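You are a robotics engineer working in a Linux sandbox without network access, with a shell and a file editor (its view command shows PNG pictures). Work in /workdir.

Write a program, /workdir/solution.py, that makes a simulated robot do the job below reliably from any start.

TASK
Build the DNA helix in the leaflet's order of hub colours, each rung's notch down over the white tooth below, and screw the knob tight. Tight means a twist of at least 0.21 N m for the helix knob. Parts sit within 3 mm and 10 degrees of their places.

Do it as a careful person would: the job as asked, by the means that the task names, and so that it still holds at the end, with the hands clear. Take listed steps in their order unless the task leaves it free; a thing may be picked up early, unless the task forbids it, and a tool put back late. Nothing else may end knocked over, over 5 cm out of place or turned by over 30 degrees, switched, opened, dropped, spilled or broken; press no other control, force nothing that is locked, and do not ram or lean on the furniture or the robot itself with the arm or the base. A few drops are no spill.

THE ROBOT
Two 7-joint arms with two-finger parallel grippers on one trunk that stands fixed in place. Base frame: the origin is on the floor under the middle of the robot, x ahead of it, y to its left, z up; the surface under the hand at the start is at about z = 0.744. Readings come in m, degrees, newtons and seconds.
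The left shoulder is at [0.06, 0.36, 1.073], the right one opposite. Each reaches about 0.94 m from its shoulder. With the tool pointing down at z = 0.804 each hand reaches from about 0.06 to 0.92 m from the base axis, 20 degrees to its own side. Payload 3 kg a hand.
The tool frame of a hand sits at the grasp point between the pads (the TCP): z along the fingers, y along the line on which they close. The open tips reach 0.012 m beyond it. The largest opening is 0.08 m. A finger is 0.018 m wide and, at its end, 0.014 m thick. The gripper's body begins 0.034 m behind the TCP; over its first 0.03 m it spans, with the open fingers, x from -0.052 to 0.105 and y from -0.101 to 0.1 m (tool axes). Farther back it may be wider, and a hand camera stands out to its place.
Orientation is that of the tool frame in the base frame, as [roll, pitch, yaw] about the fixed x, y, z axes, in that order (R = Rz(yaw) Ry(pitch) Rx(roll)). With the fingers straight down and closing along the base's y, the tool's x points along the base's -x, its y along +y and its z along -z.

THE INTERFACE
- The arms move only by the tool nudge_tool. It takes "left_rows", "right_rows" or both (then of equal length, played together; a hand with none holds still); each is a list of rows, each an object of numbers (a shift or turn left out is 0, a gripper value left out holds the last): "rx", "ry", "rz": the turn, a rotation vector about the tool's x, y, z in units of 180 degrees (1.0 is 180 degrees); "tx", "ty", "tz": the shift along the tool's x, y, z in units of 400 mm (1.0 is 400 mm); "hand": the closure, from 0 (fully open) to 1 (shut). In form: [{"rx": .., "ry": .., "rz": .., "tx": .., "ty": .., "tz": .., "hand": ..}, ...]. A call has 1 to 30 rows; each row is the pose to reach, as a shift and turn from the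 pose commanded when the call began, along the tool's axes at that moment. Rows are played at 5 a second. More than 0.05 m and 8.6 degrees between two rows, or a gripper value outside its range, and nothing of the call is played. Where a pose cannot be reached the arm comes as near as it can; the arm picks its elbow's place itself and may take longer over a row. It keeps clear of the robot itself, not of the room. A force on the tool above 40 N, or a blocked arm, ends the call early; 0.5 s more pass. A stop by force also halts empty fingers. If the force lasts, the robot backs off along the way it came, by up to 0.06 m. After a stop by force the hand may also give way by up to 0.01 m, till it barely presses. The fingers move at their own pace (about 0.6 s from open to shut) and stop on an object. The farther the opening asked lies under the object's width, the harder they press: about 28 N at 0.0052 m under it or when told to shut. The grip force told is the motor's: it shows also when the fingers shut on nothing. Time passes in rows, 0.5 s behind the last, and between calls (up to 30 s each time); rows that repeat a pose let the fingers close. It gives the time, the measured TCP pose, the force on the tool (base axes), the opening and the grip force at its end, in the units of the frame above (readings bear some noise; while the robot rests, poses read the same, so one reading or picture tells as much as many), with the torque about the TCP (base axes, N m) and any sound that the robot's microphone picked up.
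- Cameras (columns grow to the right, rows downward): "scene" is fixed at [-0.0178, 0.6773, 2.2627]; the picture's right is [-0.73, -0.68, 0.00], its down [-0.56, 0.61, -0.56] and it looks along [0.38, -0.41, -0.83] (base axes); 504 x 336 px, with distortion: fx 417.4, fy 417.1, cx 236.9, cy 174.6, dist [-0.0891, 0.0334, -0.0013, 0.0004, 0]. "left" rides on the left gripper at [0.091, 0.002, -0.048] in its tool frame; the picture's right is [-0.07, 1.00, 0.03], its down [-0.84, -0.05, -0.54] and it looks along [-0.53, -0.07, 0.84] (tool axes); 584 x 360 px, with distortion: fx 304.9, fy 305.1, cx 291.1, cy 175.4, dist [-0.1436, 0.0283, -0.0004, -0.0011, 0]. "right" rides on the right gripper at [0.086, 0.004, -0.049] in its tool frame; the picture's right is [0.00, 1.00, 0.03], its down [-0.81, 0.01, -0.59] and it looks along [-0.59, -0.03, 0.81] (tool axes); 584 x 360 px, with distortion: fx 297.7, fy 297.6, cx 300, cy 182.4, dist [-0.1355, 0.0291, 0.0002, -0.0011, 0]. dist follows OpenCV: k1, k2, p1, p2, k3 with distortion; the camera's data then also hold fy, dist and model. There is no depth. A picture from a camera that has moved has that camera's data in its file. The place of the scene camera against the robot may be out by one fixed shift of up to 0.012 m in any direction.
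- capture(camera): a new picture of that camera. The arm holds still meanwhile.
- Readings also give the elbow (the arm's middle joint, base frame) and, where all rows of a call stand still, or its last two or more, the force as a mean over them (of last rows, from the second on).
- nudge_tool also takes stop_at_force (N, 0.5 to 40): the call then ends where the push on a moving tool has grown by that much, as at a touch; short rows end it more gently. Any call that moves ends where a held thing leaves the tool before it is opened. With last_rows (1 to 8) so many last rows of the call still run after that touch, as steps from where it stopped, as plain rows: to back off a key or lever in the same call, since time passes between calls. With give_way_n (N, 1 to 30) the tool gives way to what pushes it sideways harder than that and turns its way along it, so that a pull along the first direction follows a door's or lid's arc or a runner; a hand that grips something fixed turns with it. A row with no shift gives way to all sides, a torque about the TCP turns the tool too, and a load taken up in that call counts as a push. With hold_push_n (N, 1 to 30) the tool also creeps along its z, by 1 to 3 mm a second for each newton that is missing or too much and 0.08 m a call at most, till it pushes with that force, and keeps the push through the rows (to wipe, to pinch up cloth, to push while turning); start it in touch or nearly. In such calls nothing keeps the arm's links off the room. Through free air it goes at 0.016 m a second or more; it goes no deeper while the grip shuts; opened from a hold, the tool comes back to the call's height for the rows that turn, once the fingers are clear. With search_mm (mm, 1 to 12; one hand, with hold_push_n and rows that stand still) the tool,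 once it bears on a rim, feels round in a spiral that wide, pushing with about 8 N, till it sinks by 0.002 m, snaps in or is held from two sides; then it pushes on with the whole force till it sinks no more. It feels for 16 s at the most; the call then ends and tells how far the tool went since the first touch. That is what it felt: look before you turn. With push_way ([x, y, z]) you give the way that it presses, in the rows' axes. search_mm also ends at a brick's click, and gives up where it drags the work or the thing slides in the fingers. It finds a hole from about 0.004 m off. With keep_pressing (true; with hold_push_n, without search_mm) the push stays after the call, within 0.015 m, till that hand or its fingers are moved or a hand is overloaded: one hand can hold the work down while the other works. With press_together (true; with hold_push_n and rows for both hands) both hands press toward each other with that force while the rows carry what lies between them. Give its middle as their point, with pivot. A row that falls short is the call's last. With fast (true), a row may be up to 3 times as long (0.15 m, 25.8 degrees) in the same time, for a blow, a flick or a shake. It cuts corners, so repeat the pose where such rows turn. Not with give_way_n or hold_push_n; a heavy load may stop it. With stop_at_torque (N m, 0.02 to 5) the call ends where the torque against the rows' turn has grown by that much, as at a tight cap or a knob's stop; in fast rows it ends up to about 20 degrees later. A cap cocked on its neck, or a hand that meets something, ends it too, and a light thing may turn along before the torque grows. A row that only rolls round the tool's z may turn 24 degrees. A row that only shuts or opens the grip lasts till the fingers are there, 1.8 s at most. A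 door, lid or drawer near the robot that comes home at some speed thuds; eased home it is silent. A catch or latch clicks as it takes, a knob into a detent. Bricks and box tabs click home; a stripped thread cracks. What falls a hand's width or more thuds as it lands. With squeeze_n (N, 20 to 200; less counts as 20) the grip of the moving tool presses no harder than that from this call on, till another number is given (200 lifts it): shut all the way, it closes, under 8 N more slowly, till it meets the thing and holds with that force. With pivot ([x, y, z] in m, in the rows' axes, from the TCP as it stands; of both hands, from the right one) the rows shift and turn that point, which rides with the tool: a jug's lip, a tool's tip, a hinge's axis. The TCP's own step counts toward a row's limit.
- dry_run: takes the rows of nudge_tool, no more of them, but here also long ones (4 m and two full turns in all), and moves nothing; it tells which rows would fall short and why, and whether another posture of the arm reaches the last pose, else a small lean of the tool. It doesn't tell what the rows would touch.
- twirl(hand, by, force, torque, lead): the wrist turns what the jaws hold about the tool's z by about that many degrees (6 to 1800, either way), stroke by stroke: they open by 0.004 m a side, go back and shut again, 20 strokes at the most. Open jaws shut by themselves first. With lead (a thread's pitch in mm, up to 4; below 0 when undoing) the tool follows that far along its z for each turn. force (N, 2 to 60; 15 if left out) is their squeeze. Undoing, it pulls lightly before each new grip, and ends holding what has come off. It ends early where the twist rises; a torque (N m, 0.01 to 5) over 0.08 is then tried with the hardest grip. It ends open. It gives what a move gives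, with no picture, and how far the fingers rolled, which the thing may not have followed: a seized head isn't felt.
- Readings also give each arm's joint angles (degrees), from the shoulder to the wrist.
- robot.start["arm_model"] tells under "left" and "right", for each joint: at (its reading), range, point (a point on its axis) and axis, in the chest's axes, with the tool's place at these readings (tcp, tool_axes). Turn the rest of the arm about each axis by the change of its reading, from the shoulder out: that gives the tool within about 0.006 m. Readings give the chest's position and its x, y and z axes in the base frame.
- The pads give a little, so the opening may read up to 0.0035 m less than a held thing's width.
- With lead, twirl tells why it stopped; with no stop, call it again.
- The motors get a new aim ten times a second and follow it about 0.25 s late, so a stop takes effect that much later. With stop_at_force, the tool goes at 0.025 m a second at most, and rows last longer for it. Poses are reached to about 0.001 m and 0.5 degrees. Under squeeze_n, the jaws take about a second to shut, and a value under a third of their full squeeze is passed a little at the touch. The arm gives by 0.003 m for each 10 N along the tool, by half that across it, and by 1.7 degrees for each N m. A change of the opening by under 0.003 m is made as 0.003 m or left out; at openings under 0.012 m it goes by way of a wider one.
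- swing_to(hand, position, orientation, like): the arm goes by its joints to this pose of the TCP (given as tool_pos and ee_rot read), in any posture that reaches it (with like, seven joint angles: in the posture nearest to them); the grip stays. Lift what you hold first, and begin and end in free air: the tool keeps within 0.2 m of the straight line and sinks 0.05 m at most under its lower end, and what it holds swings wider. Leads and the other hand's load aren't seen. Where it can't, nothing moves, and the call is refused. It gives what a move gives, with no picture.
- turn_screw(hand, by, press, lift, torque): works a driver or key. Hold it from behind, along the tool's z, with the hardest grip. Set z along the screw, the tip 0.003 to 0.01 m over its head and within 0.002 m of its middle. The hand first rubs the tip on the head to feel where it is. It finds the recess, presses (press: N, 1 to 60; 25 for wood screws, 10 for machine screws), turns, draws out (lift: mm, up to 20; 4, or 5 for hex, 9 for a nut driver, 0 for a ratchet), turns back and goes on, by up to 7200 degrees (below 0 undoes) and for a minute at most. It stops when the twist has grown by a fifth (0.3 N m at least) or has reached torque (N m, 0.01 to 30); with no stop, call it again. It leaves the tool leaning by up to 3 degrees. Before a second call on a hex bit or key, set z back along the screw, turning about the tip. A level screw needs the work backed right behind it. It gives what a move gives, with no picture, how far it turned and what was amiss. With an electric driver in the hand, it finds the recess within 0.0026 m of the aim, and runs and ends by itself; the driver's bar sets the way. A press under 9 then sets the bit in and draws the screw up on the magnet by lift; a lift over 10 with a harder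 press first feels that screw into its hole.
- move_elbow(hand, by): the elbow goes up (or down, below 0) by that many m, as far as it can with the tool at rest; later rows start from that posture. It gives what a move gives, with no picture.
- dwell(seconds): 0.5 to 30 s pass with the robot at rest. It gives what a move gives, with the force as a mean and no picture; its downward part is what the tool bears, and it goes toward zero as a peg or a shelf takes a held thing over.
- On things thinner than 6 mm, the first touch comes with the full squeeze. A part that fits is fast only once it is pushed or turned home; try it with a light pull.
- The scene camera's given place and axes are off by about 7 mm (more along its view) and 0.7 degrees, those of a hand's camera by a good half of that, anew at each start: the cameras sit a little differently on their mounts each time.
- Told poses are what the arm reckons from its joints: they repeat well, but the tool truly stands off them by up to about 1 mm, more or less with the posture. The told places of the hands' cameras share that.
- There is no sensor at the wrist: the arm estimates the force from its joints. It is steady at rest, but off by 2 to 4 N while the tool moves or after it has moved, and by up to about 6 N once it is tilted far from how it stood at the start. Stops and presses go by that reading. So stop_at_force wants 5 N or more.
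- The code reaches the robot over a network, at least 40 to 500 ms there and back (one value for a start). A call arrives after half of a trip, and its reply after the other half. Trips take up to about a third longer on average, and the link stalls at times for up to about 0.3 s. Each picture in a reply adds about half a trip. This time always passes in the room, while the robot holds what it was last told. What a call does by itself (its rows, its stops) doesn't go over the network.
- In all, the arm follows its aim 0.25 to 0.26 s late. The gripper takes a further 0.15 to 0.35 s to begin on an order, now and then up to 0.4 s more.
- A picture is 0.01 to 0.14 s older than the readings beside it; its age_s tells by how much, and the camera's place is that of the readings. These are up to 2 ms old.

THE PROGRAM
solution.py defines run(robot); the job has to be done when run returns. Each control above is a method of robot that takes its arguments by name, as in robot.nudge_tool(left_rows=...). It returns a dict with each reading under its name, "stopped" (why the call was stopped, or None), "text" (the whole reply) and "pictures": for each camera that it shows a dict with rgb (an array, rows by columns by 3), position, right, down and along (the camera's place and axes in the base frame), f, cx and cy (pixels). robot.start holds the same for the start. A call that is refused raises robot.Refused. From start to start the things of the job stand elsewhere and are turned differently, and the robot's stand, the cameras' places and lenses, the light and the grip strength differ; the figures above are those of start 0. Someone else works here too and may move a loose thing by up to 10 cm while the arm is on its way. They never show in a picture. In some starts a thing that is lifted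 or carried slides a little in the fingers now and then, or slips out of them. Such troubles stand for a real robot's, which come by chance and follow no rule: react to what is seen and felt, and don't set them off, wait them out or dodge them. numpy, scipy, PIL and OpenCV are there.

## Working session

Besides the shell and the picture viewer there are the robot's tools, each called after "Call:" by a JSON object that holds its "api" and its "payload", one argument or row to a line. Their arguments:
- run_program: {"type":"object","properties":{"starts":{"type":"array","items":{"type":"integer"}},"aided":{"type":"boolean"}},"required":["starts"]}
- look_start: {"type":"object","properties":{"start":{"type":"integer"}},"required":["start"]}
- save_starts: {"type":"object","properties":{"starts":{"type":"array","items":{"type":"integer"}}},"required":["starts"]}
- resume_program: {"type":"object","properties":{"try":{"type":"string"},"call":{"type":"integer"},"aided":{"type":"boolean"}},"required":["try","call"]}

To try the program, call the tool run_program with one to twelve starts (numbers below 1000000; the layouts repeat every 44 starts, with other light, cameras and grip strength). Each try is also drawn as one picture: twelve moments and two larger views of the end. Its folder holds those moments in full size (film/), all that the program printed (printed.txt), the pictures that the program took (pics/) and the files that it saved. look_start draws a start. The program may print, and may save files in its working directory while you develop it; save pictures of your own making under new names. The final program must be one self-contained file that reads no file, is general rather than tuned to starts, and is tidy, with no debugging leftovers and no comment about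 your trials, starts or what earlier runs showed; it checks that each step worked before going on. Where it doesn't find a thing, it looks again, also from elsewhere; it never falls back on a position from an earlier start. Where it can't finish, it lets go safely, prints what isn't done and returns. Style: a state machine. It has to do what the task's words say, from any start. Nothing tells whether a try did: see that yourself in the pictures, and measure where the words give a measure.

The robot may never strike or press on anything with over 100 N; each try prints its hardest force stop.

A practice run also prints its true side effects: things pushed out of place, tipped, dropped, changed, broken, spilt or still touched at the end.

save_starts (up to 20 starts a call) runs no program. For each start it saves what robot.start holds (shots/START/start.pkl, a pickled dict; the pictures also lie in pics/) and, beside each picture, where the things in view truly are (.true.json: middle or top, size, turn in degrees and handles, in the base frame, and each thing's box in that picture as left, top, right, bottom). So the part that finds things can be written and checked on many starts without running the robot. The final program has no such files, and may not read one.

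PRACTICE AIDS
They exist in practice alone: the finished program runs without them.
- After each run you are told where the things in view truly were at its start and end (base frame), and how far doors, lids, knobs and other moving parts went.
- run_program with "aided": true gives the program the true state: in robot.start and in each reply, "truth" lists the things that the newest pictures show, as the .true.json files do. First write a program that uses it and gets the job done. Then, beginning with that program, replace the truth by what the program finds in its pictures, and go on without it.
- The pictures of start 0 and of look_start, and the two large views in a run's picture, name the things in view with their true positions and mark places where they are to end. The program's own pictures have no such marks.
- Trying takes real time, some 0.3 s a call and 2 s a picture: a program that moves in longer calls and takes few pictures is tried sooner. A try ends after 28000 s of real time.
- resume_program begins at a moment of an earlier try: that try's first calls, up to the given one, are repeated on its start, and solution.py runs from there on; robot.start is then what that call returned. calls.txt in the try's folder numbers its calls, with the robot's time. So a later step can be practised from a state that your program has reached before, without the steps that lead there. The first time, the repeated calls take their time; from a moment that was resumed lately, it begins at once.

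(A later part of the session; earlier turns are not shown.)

Call:
{"api": "run_program", "payload": {
  "starts": [34,22,5283,194,4403,180,6618,6678,6710,6756,6806,6856],
  "aided": true
}}

```text
start 34: the program ran to its end; ended at 1194 s after 771 calls; force stops 0; side effects: none; picture: runs/052_start34/film.png
truly, at the start (base frame, m): helix stand middle [0.59, -0.068, 0.829], turned -165.0 degrees; helix rung middle [0.739, 0.226, 0.747], turned 160.0 degrees; helix rung middle [0.641, 0.26, 0.747], turned 58.0 degrees; helix rung middle [0.58, -0.261, 0.747], turned 85.0 degrees; helix rung middle [0.619, -0.401, 0.747], turned 107.0 degrees; helix rung middle [0.71, 0.056, 0.747], turned -114.0 degrees; helix rung middle [0.648, -0.254, 0.747], turned 77.0 degrees; helix rung middle [0.555, -0.398, 0.747], turned -91.0 degrees; helix rung middle [0.639, 0.106, 0.747], turned -126.0 degrees; helix rung middle [0.716, -0.269, 0.747], turned 89.0 degrees; helix rung middle [0.591, 0.131, 0.747], turned 55.0 degrees; helix knob middle [0.73, -0.457, 0.748], turned -176.0 degrees; left rung tray middle [0.678, 0.166, 0.742], turned -115.0 degrees; right rung tray middle [0.639, -0.334, 0.742], turned -91.0 degrees; helix leaflet middle [0.901, -0.104, 0.866], turned -98.0 degrees
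truly, at the end (base frame, m): helix stand middle [0.59, -0.068, 0.829], turned -165.0 degrees; helix rung middle [0.59, -0.069, 0.844], turned 14.0 degrees; helix rung middle [0.59, -0.068, 0.874], turned 86.0 degrees; helix rung middle [0.59, -0.068, 0.799], turned -94.0 degrees; helix rung middle [0.59, -0.069, 0.814], turned -58.0 degrees; helix rung middle [0.59, -0.069, 0.829], turned -23.0 degrees; helix rung middle [0.59, -0.068, 0.769], turned -166.0 degrees; helix rung middle [0.59, -0.069, 0.859], turned 50.0 degrees; helix rung middle [0.59, -0.068, 0.784], turned -131.0 degrees; helix rung middle [0.59, -0.069, 0.889], turned 121.0 degrees; helix rung middle [0.59, -0.069, 0.904], turned 159.0 degrees; helix knob middle [0.73, -0.457, 0.748], turned -176.0 degrees; right rung tray middle [0.639, -0.334, 0.742], turned -91.0 degrees
[88] The leaflet's order: red, blue, green, yellow, yellow, red, green, blue, red, yellow
[715] THREAD: the yellow rung has slid in the fingers
[718] RECOVER: there is no free place on the table
[720] RECOVER: there is no free place on the table
[722] RECOVER: there is no free place on the table
[724] RECOVER: there is no free place on the table
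[726] RECOVER: there is no free place on the table
[728] RECOVER: there is no free place on the table
[730] RECOVER: there is no free place on the table
[732] RECOVER: there is no free place on the table
[734] RECOVER: there is no free place on the table
[736] RECOVER: there is no free place on the table
[738] RECOVER: there is no free place on the table
[740] RECOVER: there is no free place on the table
[742] RECOVER: there is no free place on the table
[744] RECOVER: there is no free place on the table
[746] RECOVER: there is no free place on the table
[748] RECOVER: there is no free place on the table
[750] RECOVER: there is no free place on the table
[752] RECOVER: there is no free place on the table
[754] RECOVER: there is no free place on the table
[756] RECOVER: there is no free place on the table
[758] RECOVER: there is no free place on the table
[760] RECOVER: there is no free place on the table
[762] RECOVER: there is no free place on the table
[762] Not done: 1 rungs and the knob.
calls 771 clock 1193.8

start 22: the program ran to its end; ended at 2207 s after 1257 calls; force stops 0; side effects: none; picture: runs/052_start22/film.png
truly, at the start (base frame, m): helix stand middle [0.719, -0.105, 0.836], turned -88.0 degrees; helix rung middle [0.634, -0.434, 0.754], turned 70.0 degrees; helix rung middle [0.751, -0.325, 0.754], turned 94.0 degrees; helix rung middle [0.823, -0.326, 0.754], turned 76.0 degrees; helix rung middle [0.718, -0.466, 0.754], turned -115.0 degrees; helix rung middle [0.782, 0.192, 0.754], turned -160.0 degrees; helix rung middle [0.821, 0.055, 0.754], turned 77.0 degrees; helix rung middle [0.661, 0.055, 0.754], turned -98.0 degrees; helix rung middle [0.675, -0.297, 0.754], turned 67.0 degrees; helix rung middle [0.678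, 0.221, 0.754], turned -119.0 degrees; helix rung middle [0.746, 0.081, 0.754], turned 76.0 degrees; helix knob middle [0.862, -0.514, 0.751], turned -60.0 degrees; right rung tray middle [0.732, -0.376, 0.749], turned -103.0 degrees; left rung tray middle [0.743, 0.136, 0.749], turned -90.0 degrees
truly, at the end (base frame, m): helix stand middle [0.72, -0.103, 0.836], turned -91.0 degrees; helix rung middle [0.72, -0.103, 0.851], turned 90.0 degrees; helix rung middle [0.72, -0.103, 0.881], turned 162.0 degrees; helix rung middle [0.72, -0.103, 0.806], turned -18.0 degrees; helix rung middle [0.72, -0.103, 0.911], turned -128.0 degrees; helix rung middle [0.72, -0.103, 0.821], turned 17.0 degrees; helix rung middle [0.72, -0.103, 0.896], turned -162.0 degrees; helix rung middle [0.72, -0.103, 0.866], turned 126.0 degrees; helix rung middle [0.72, -0.103, 0.791], turned -55.0 degrees; helix rung middle [0.72, -0.103, 0.776], turned -90.0 degrees; helix rung middle [0.72, -0.103, 0.836], turned 54.0 degrees; helix knob middle [0.72, -0.103, 0.927], turned -124.0 degrees
[88] The leaflet's order: red, blue, green, yellow, yellow, red, green, blue, red, yellow
[353] ALIGN: the left arm was stopped: stopped in row 10 (left hand): the held thing left the tool; the commanded pose is now the measured one
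[523] FETCH: the red rung did not come into the hand
[717] ALIGN: the left arm was stopped: stopped in row 8 (left hand): the held thing left the tool; the commanded pose is now the measured one
[810] THREAD: the blue rung has slid in the fingers
[1257] The helix is built, and the knob took a twist of 0.34 N m.
calls 1257 clock 2206.4

start 5283: the program ran to its end; ended at 2317 s after 1066 calls; force stops 0; side effects: none; picture: runs/052_start5283/film.png
truly, at the start (base frame, m): helix stand middle [0.746, 0.053, 0.838], turned -11.0 degrees; helix rung middle [0.772, 0.43, 0.756], turned -120.0 degrees; helix rung middle [0.772, -0.268, 0.756], turned -63.0 degrees; helix rung middle [0.667, 0.402, 0.756], turned 98.0 degrees; helix rung middle [0.729, -0.121, 0.756], turned 129.0 degrees; helix rung middle [0.801, -0.114, 0.756], turned -76.0 degrees; helix rung middle [0.819, 0.309, 0.756], turned -82.0 degrees; helix rung middle [0.691, 0.263, 0.756], turned -100.0 degrees; helix rung middle [0.86, -0.072, 0.756], turned -84.0 degrees; helix rung middle [0.831, -0.245, 0.756], turned -68.0 degrees; helix rung middle [0.752, 0.285, 0.756], turned 92.0 degrees; helix knob middle [0.889, -0.2, 0.757], turned -85.0 degrees; right rung tray middle [0.811, -0.174, 0.75], turned -78.0 degrees; left rung tray middle [0.733, 0.348, 0.75], turned -78.0 degrees
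truly, at the end (base frame, m): helix stand middle [0.746, 0.053, 0.838], turned -11.0 degrees; helix rung middle [0.747, 0.053, 0.853], turned 170.0 degrees; helix rung middle [0.746, 0.053, 0.793], turned 25.0 degrees; helix rung middle [0.747, 0.053, 0.868], turned -155.0 degrees; helix rung middle [0.747, 0.053, 0.823], turned 97.0 degrees; helix rung middle [0.747, 0.053, 0.838], turned 132.0 degrees; helix rung middle [0.747, 0.053, 0.898], turned -83.0 degrees; helix rung middle [0.747, 0.053, 0.808], turned 61.0 degrees; helix rung middle [0.746, 0.053, 0.883], turned -120.0 degrees; helix rung middle [0.746, 0.053, 0.778], turned -12.0 degrees; helix rung middle [0.746, 0.053, 0.913], turned -48.0 degrees; helix knob middle [0.746, 0.053, 0.929], turned -132.0 degrees
[87] The leaflet's order: red, blue, green, yellow, yellow, red, green, blue, red, yellow
[154] FETCH: the red rung did not come into the hand
[456] FETCH: the left arm was stopped: stopped in row 4 (left hand): the held thing left the tool; the commanded pose is now the measured one
[658] FETCH: the blue rung could not be gripped where it lay
[1066] The helix is built, and the knob took a twist of 0.34 N m.
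calls 1066 clock 2317.0

start 194: the program ran to its end; ended at 1681 s after 995 calls; force stops 0; side effects: none; picture: runs/052_start194/film.png
truly, at the start (base frame, m): helix stand middle [0.666, -0.02, 0.834], turned 96.0 degrees; helix rung middle [0.665, 0.169, 0.752], turned -109.0 degrees; helix rung middle [0.606, -0.177, 0.752], turned -115.0 degrees; helix rung middle [0.741, -0.233, 0.752], turned 90.0 degrees; helix rung middle [0.744, 0.17, 0.752], turned -80.0 degrees; helix rung middle [0.686, 0.311, 0.752], turned 81.0 degrees; helix rung middle [0.812, 0.161, 0.752], turned -103.0 degrees; helix rung middle [0.559, -0.32, 0.752], turned 71.0 degrees; helix rung middle [0.765, 0.337, 0.752], turned 86.0 degrees; helix rung middle [0.667, -0.201, 0.752], turned -105.0 degrees; helix rung middle [0.628, -0.344, 0.752], turned 59.0 degrees; helix knob middle [0.717, -0.392, 0.753], turned 118.0 degrees; right rung tray middle [0.661, -0.268, 0.747], turned -107.0 degrees; left rung tray middle [0.754, 0.244, 0.747], turned -98.0 degrees
truly, at the end (base frame, m): helix stand middle [0.666, -0.019, 0.834], turned 95.0 degrees; helix rung middle [0.666, -0.019, 0.894], turned 22.0 degrees; helix rung middle [0.666, -0.019, 0.789], turned 131.0 degrees; helix rung middle [0.666, -0.019, 0.804], turned 167.0 degrees; helix rung middle [0.666, -0.02, 0.834], turned -121.0 degrees; helix rung middle [0.666, -0.019, 0.819], turned -157.0 degrees; helix rung middle [0.667, -0.019, 0.849], turned -86.0 degrees; helix rung middle [0.666, -0.019, 0.864], turned -49.0 degrees; helix rung middle [0.666, -0.019, 0.879], turned -13.0 degrees; helix rung middle [0.667, -0.019, 0.774], turned 95.0 degrees; helix rung middle [0.667, -0.019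, 0.909], turned 59.0 degrees; helix knob middle [0.666, -0.019, 0.925], turned 141.0 degrees; crayons middle [0.367, -0.736, 0.748], turned -69.0 degrees
[88] The leaflet's order: red, blue, green, yellow, yellow, red, green, blue, red, yellow
[995] The helix is built, and the knob took a twist of 0.39 N m.
calls 995 clock 1681.0

start 4403: the program ran to its end; ended at 2156 s after 1144 calls; force stops 0; side effects: none; picture: runs/052_start4403/film.png
truly, at the start (base frame, m): helix stand middle [0.746, 0.053, 0.838], turned -11.0 degrees; helix rung middle [0.772, 0.43, 0.756], turned -120.0 degrees; helix rung middle [0.772, -0.268, 0.756], turned -63.0 degrees; helix rung middle [0.667, 0.402, 0.756], turned 98.0 degrees; helix rung middle [0.729, -0.121, 0.756], turned 129.0 degrees; helix rung middle [0.801, -0.114, 0.756], turned -76.0 degrees; helix rung middle [0.819, 0.309, 0.756], turned -82.0 degrees; helix rung middle [0.691, 0.263, 0.756], turned -100.0 degrees; helix rung middle [0.86, -0.072, 0.756], turned -84.0 degrees; helix rung middle [0.831, -0.245, 0.756], turned -68.0 degrees; helix rung middle [0.752, 0.285, 0.756], turned 92.0 degrees; helix knob middle [0.889, -0.2, 0.757], turned -85.0 degrees; right rung tray middle [0.811, -0.174, 0.75], turned -78.0 degrees; left rung tray middle [0.733, 0.348, 0.75], turned -78.0 degrees
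truly, at the end (base frame, m): helix stand middle [0.745, 0.052, 0.838], turned -13.0 degrees; helix rung middle [0.745, 0.052, 0.853], turned 167.0 degrees; helix rung middle [0.745, 0.052, 0.793], turned 22.0 degrees; helix rung middle [0.745, 0.052, 0.868], turned -157.0 degrees; helix rung middle [0.745, 0.052, 0.823], turned 95.0 degrees; helix rung middle [0.745, 0.052, 0.913], turned -49.0 degrees; helix rung middle [0.745, 0.052, 0.898], turned -85.0 degrees; helix rung middle [0.745, 0.052, 0.808], turned 59.0 degrees; helix rung middle [0.745, 0.052, 0.883], turned -121.0 degrees; helix rung middle [0.745, 0.052, 0.778], turned -13.0 degrees; helix rung middle [0.745, 0.051, 0.838], turned 131.0 degrees; helix knob middle [0.745, 0.052, 0.929], turned -147.0 degrees
[87] The leaflet's order: red, blue, green, yellow, yellow, red, green, blue, red, yellow
[365] ALIGN: the right arm was stopped: stopped in row 6 (right hand): the held thing left the tool; the commanded pose is now the measured one
[660] FETCH: the blue rung could not be gripped where it lay
[790] ALIGN: the red rung has slid in the fingers
[1144] The helix is built, and the knob took a twist of 0.39 N m.
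calls 1144 clock 2155.9

start 180: the program ran to its end; ended at 2135 s after 1215 calls; force stops 0; side effects: none; picture: runs/052_start180/film.png
truly, at the start (base frame, m): helix stand middle [0.698, -0.042, 0.845], turned 168.0 degrees; helix rung middle [0.823, -0.344, 0.763], turned -57.0 degrees; helix rung middle [0.846, 0.203, 0.763], turned 95.0 degrees; helix rung middle [0.885, -0.194, 0.763], turned 111.0 degrees; helix rung middle [0.758, -0.345, 0.763], turned 108.0 degrees; helix rung middle [0.776, 0.161, 0.763], turned 89.0 degrees; helix rung middle [0.739, -0.217, 0.763], turned 124.0 degrees; helix rung middle [0.712, 0.155, 0.763], turned 99.0 degrees; helix rung middle [0.771, 0.318, 0.763], turned -178.0 degrees; helix rung middle [0.662, 0.276, 0.763], turned 114.0 degrees; helix rung middle [0.812, -0.19, 0.763], turned -90.0 degrees; helix knob middle [0.891, -0.352, 0.764], turned 85.0 degrees; left rung tray middle [0.763, 0.227, 0.757], turned -72.0 degrees
truly, at the end (base frame, m): helix stand middle [0.698, -0.043, 0.845], turned 168.0 degrees; helix rung middle [0.698, -0.043, 0.905], turned 95.0 degrees; helix rung middle [0.698, -0.043, 0.89], turned 59.0 degrees; helix rung middle [0.697, -0.043, 0.875], turned 23.0 degrees; helix rung middle [0.697, -0.043, 0.92], turned 131.0 degrees; helix rung middle [0.697, -0.043, 0.845], turned -49.0 degrees; helix rung middle [0.698, -0.043, 0.86], turned -11.0 degrees; helix rung middle [0.697, -0.043, 0.815], turned -121.0 degrees; helix rung middle [0.698, -0.043, 0.8], turned -156.0 degrees; helix rung middle [0.698, -0.043, 0.785], turned 167.0 degrees; helix rung middle [0.698, -0.043, 0.83], turned -84.0 degrees; helix knob middle [0.698, -0.043, 0.936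], turned -43.0 degrees
[88] The leaflet's order: red, blue, green, yellow, yellow, red, green, blue, red, yellow
[521] ALIGN: the right arm was stopped: stopped in row 11 (right hand): the held thing left the tool; the commanded pose is now the measured one
[636] FETCH: the green rung could not be gripped where it lay
[681] FETCH: the right arm was stopped: stopped in row 27 (right hand): the held thing left the tool; the commanded pose is now the measured one
[808] FETCH: the left arm was stopped: stopped in row 16 (left hand): the held thing left the tool; the commanded pose is now the measured one
[1215] The helix is built, and the knob took a twist of 0.37 N m.
calls 1215 clock 2134.5

start 6618: the program ran to its end; ended at 1884 s after 1058 calls; force stops 0; side effects: none; picture: runs/052_start6618/film.png
truly, at the start (base frame, m): helix stand middle [0.666, -0.02, 0.834], turned 96.0 degrees; helix rung middle [0.665, 0.169, 0.752], turned -109.0 degrees; helix rung middle [0.606, -0.177, 0.752], turned -115.0 degrees; helix rung middle [0.741, -0.233, 0.752], turned 90.0 degrees; helix rung middle [0.744, 0.17, 0.752], turned -80.0 degrees; helix rung middle [0.686, 0.311, 0.752], turned 81.0 degrees; helix rung middle [0.812, 0.161, 0.752], turned -103.0 degrees; helix rung middle [0.559, -0.32, 0.752], turned 71.0 degrees; helix rung middle [0.765, 0.337, 0.752], turned 86.0 degrees; helix rung middle [0.667, -0.201, 0.752], turned -105.0 degrees; helix rung middle [0.628, -0.344, 0.752], turned 59.0 degrees; helix knob middle [0.717, -0.392, 0.753], turned 118.0 degrees; left rung tray middle [0.754, 0.244, 0.747], turned -98.0 degrees; right rung tray middle [0.661, -0.268, 0.747], turned -107.0 degrees; helix leaflet middle [1.006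, 0.021, 0.872], turned -100.0 degrees
truly, at the end (base frame, m): helix stand middle [0.665, -0.02, 0.834], turned 95.0 degrees; helix rung middle [0.665, -0.02, 0.774], turned 96.0 degrees; helix rung middle [0.665, -0.019, 0.789], turned 132.0 degrees; helix rung middle [0.665, -0.02, 0.864], turned -48.0 degrees; helix rung middle [0.665, -0.019, 0.834], turned -120.0 degrees; helix rung middle [0.665, -0.019, 0.819], turned -156.0 degrees; helix rung middle [0.665, -0.019, 0.849], turned -84.0 degrees; helix rung middle [0.665, -0.019, 0.804], turned 168.0 degrees; helix rung middle [0.666, -0.02, 0.879], turned -12.0 degrees; helix rung middle [0.665, -0.02, 0.894], turned 24.0 degrees; helix rung middle [0.665, -0.02, 0.909], turned 60.0 degrees; helix knob middle [0.665, -0.02, 0.925], turned 135.0 degrees; crayons middle [0.367, -0.736, 0.748], turned -69.0 degrees
[88] The leaflet's order: red, blue, green, yellow, yellow, red, green, blue, red, yellow
[323] FETCH: the green rung did not come into the hand
[698] FETCH: the right arm was stopped: stopped in row 5 (right hand): the held thing left the tool; the commanded pose is now the measured one
[785] FETCH: the right arm was stopped: stopped in row 22 (right hand): the held thing left the tool; the commanded pose is now the measured one
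[1058] The helix is built, and the knob took a twist of 0.39 N m.
calls 1058 clock 1884.2

start 6678: the program ran to its end; ended at 1689 s after 960 calls; force stops 0; side effects: none; picture: runs/052_start6678/film.png
truly, at the start (base frame, m): helix stand middle [0.59, -0.068, 0.829], turned -165.0 degrees; helix rung middle [0.739, 0.226, 0.747], turned 160.0 degrees; helix rung middle [0.641, 0.26, 0.747], turned 58.0 degrees; helix rung middle [0.58, -0.261, 0.747], turned 85.0 degrees; helix rung middle [0.619, -0.401, 0.747], turned 107.0 degrees; helix rung middle [0.71, 0.056, 0.747], turned -114.0 degrees; helix rung middle [0.648, -0.254, 0.747], turned 77.0 degrees; helix rung middle [0.555, -0.398, 0.747], turned -91.0 degrees; helix rung middle [0.639, 0.106, 0.747], turned -126.0 degrees; helix rung middle [0.716, -0.269, 0.747], turned 89.0 degrees; helix rung middle [0.591, 0.131, 0.747], turned 55.0 degrees; helix knob middle [0.73, -0.457, 0.748], turned -176.0 degrees; left rung tray middle [0.678, 0.166, 0.742], turned -115.0 degrees; right rung tray middle [0.639, -0.334, 0.742], turned -91.0 degrees; helix leaflet middle [0.901, -0.104, 0.866], turned -98.0 degrees
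truly, at the end (base frame, m): helix stand middle [0.59, -0.069, 0.829], turned -166.0 degrees; helix rung middle [0.59, -0.069, 0.844], turned 14.0 degrees; helix rung middle [0.59, -0.068, 0.874], turned 86.0 degrees; helix rung middle [0.591, -0.069, 0.799], turned -93.0 degrees; helix rung middle [0.591, -0.069, 0.814], turned -58.0 degrees; helix rung middle [0.591, -0.069, 0.829], turned -21.0 degrees; helix rung middle [0.59, -0.068, 0.769], turned -165.0 degrees; helix rung middle [0.59, -0.069, 0.859], turned 51.0 degrees; helix rung middle [0.591, -0.068, 0.784], turned -129.0 degrees; helix rung middle [0.59, -0.068, 0.889], turned 122.0 degrees; helix rung middle [0.59, -0.069, 0.904], turned 158.0 degrees; helix knob middle [0.59, -0.069, 0.92], turned 59.0 degrees; right rung tray middle [0.639, -0.334, 0.742], turned -91.0 degrees
[88] The leaflet's order: red, blue, green, yellow, yellow, red, green, blue, red, yellow
[960] The helix is built, and the knob took a twist of 0.31 N m.
calls 960 clock 1689.0

start 6710: the program ran to its end; ended at 2188 s after 1269 calls; force stops 0; side effects: none; picture: runs/052_start6710/film.png
truly, at the start (base frame, m): helix stand middle [0.719, -0.105, 0.836], turned -88.0 degrees; helix rung middle [0.634, -0.434, 0.754], turned 70.0 degrees; helix rung middle [0.751, -0.325, 0.754], turned 94.0 degrees; helix rung middle [0.823, -0.326, 0.754], turned 76.0 degrees; helix rung middle [0.718, -0.466, 0.754], turned -115.0 degrees; helix rung middle [0.782, 0.192, 0.754], turned -160.0 degrees; helix rung middle [0.821, 0.055, 0.754], turned 77.0 degrees; helix rung middle [0.661, 0.055, 0.754], turned -98.0 degrees; helix rung middle [0.675, -0.297, 0.754], turned 67.0 degrees; helix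 rung middle [0.678, 0.221, 0.754], turned -119.0 degrees; helix rung middle [0.746, 0.081, 0.754], turned 76.0 degrees; helix knob middle [0.862, -0.514, 0.751], turned -60.0 degrees; crayons middle [0.502, -0.905, 0.75], turned 11.0 degrees; left rung tray middle [0.743, 0.136, 0.749], turned -90.0 degrees; clay middle [0.606, -0.941, 0.776], turned 163.0 degrees
truly, at the end (base frame, m): helix stand middle [0.72, -0.101, 0.836], turned -94.0 degrees; helix rung middle [0.72, -0.101, 0.851], turned 86.0 degrees; helix rung middle [0.72, -0.101, 0.881], turned 159.0 degrees; helix rung middle [0.72, -0.101, 0.866], turned 122.0 degrees; helix rung middle [0.72, -0.101, 0.911], turned -130.0 degrees; helix rung middle [0.72, -0.101, 0.836], turned 50.0 degrees; helix rung middle [0.72, -0.101, 0.896], turned -165.0 degrees; helix rung middle [0.72, -0.101, 0.806], turned -23.0 degrees; helix rung middle [0.72, -0.1, 0.791], turned -58.0 degrees; helix rung middle [0.72, -0.1, 0.776], turned -94.0 degrees; helix rung middle [0.72, -0.101, 0.821], turned 13.0 degrees; helix knob middle [0.72, -0.101, 0.927], turned -174.0 degrees
[91] The leaflet's order: red, blue, green, yellow, yellow, red, green, blue, red, yellow
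[242] ALIGN: the left arm was stopped: stopped in row 7 (left hand): the held thing left the tool; the commanded pose is now the measured one
[289] FETCH: the left arm was stopped: stopped in row 6 (left hand): the held thing left the tool; the commanded pose is now the measured one
[369] ALIGN: the left arm was stopped: stopped in row 3 (left hand): the held thing left the tool; the commanded pose is now the measured one
[756] FETCH: the right arm was stopped: stopped in row 4 (right hand): the held thing left the tool; the commanded pose is now the measured one
[1269] The helix is built, and the knob took a twist of 0.31 N m.
calls 1269 clock 2188.0

start 6756: the program ran to its end; ended at 1714 s after 991 calls; force stops 0; side effects: none; picture: runs/052_start6756/film.png
truly, at the start (base frame, m): helix stand middle [0.689, -0.273, 0.835], turned -48.0 degrees; helix rung middle [0.786, -0.068, 0.753], turned -85.0 degrees; helix rung middle [0.599, -0.434, 0.753], turned -92.0 degrees; helix rung middle [0.677, -0.447, 0.753], turned -91.0 degrees; helix rung middle [0.642, -0.577, 0.753], turned -99.0 degrees; helix rung middle [0.72, -0.054, 0.753], turned -103.0 degrees; helix rung middle [0.849, -0.085, 0.753], turned -94.0 degrees; helix rung middle [0.57, -0.578, 0.753], turned 74.0 degrees; helix rung middle [0.897, 0.091, 0.753], turned 156.0 degrees; helix rung middle [0.772, 0.072, 0.753], turned 74.0 degrees; helix rung middle [0.745, -0.485, 0.753], turned -103.0 degrees; helix knob middle [0.796, -0.584, 0.75], turned 114.0 degrees; right rung tray middle [0.664, -0.521, 0.748], turned -100.0 degrees; left rung tray middle [0.804, -0.01, 0.748], turned -111.0 degrees
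truly, at the end (base frame, m): helix stand middle [0.689, -0.273, 0.835], turned -49.0 degrees; helix rung middle [0.689, -0.273, 0.775], turned -48.0 degrees; helix rung middle [0.688, -0.274, 0.79], turned -13.0 degrees; helix rung middle [0.689, -0.274, 0.805], turned 23.0 degrees; helix rung middle [0.688, -0.274, 0.82], turned 59.0 degrees; helix rung middle [0.689, -0.273, 0.835], turned 95.0 degrees; helix rung middle [0.689, -0.273, 0.895], turned -120.0 degrees; helix rung middle [0.689, -0.273, 0.865], turned 168.0 degrees; helix rung middle [0.689, -0.273, 0.88], turned -157.0 degrees; helix rung middle [0.689, -0.273, 0.85], turned 132.0 degrees; helix rung middle [0.689, -0.273, 0.91], turned -81.0 degrees; helix knob middle [0.689, -0.273, 0.926], turned 115.0 degrees; right rung tray middle [0.664, -0.521, 0.748], turned -100.0 degrees
[81] The leaflet's order: red, blue, green, yellow, yellow, red, green, blue, red, yellow
[399] FETCH: the yellow rung did not come into the hand
[496] The yellow rung does not yet sit right.
[991] The helix is built, and the knob took a twist of 0.35 N m.
calls 991 clock 1714.5

start 6806: the program ran to its end; ended at 1817 s after 1012 calls; force stops 1, the hardest at 40 N; side effects: none; picture: runs/052_start6806/film.png
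truly, at the start (base frame, m): helix stand middle [0.666, -0.037, 0.838], turned -5.0 degrees; helix rung middle [0.745, -0.264, 0.756], turned 82.0 degrees; helix rung middle [0.749, 0.117, 0.756], turned -101.0 degrees; helix rung middle [0.638, -0.391, 0.756], turned 86.0 degrees; helix rung middle [0.57, -0.359, 0.756], turned -88.0 degrees; helix rung middle [0.817, 0.089, 0.756], turned 58.0 degrees; helix rung middle [0.819, 0.247, 0.756], turned 49.0 degrees; helix rung middle [0.674, 0.168, 0.756], turned 62.0 degrees; helix rung middle [0.683, -0.238, 0.756], turned 91.0 degrees; helix rung middle [0.606, -0.232, 0.756], turned -96.0 degrees; helix rung middle [0.728, 0.284, 0.756], turned -122.0 degrees; helix knob middle [0.711, -0.436, 0.757], turned 129.0 degrees; left rung tray middle [0.78, 0.194, 0.75], turned -115.0 degrees; right rung tray middle [0.656, -0.305, 0.75], turned -106.0 degrees
truly, at the end (base frame, m): helix stand middle [0.666, -0.038, 0.838], turned -5.0 degrees; helix rung middle [0.666, -0.038, 0.852], turned 174.0 degrees; helix rung middle [0.666, -0.039, 0.793], turned 30.0 degrees; helix rung middle [0.667, -0.038, 0.808], turned 66.0 degrees; helix rung middle [0.666, -0.038, 0.823], turned 102.0 degrees; helix rung middle [0.666, -0.038, 0.912], turned -42.0 degrees; helix rung middle [0.666, -0.038, 0.897], turned -78.0 degrees; helix rung middle [0.666, -0.038, 0.867], turned -150.0 degrees; helix rung middle [0.666, -0.038, 0.882], turned -114.0 degrees; helix rung middle [0.667, -0.038, 0.778], turned -6.0 degrees; helix rung middle [0.666, -0.038, 0.837], turned 136.0 degrees; helix knob middle [0.666, -0.038, 0.928], turned 17.0 degrees
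[88] The leaflet's order: red, blue, green, yellow, yellow, red, green, blue, red, yellow
[1012] The helix is built, and the knob took a twist of 0.30 N m.
calls 1012 clock 1816.5

start 6856: the program ran to its end; ended at 1864 s after 1064 calls; force stops 0; side effects: none; picture: runs/052_start6856/film.png
truly, at the start (base frame, m): helix stand middle [0.646, -0.02, 0.843], turned 97.0 degrees; helix rung middle [0.797, 0.338, 0.761], turned 145.0 degrees; helix rung middle [0.694, 0.309, 0.761], turned -84.0 degrees; helix rung middle [0.643, -0.203, 0.761], turned -86.0 degrees; helix rung middle [0.617, -0.34, 0.761], turned 91.0 degrees; helix rung middle [0.579, -0.191, 0.761], turned -88.0 degrees; helix rung middle [0.619, 0.265, 0.758], turned 80.0 degrees; helix rung middle [0.681, 0.164, 0.761], turned 92.0 degrees; helix rung middle [0.774, 0.151, 0.761], turned 81.0 degrees; helix rung middle [0.683, -0.342, 0.761], turned -88.0 degrees; helix rung middle [0.725, -0.218, 0.761], turned 112.0 degrees; helix knob middle [0.745, -0.362, 0.762], turned 150.0 degrees; right rung tray middle [0.668, -0.276, 0.756], turned -86.0 degrees; left rung tray middle [0.766, 0.235, 0.756], turned -93.0 degrees
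truly, at the end (base frame, m): helix stand middle [0.646, -0.02, 0.843], turned 97.0 degrees; helix rung middle [0.646, -0.02, 0.903], turned 26.0 degrees; helix rung middle [0.646, -0.02, 0.798], turned 134.0 degrees; helix rung middle [0.646, -0.02, 0.813], turned 172.0 degrees; helix rung middle [0.646, -0.02, 0.843], turned -117.0 degrees; helix rung middle [0.646, -0.02, 0.918], turned 59.0 degrees; helix rung middle [0.646, -0.02, 0.783], turned 98.0 degrees; helix rung middle [0.646, -0.02, 0.873], turned -46.0 degrees; helix rung middle [0.646, -0.02, 0.888], turned -10.0 degrees; helix rung middle [0.646, -0.02, 0.858], turned -82.0 degrees; helix rung middle [0.646, -0.02, 0.828], turned -154.0 degrees; helix knob middle [0.646, -0.02, 0.934], turned 106.0 degrees; crayons middle [0.371, -0.758, 0.757], turned -49.0 degrees
[88] The leaflet's order: red, blue, green, yellow, yellow, red, green, blue, red, yellow
[680] ALIGN: the red rung has slid in the fingers
[854] ALIGN: the stand is not where it was
[1064] The helix is built, and the knob took a twist of 0.36 N m.
calls 1064 clock 1864.2
```

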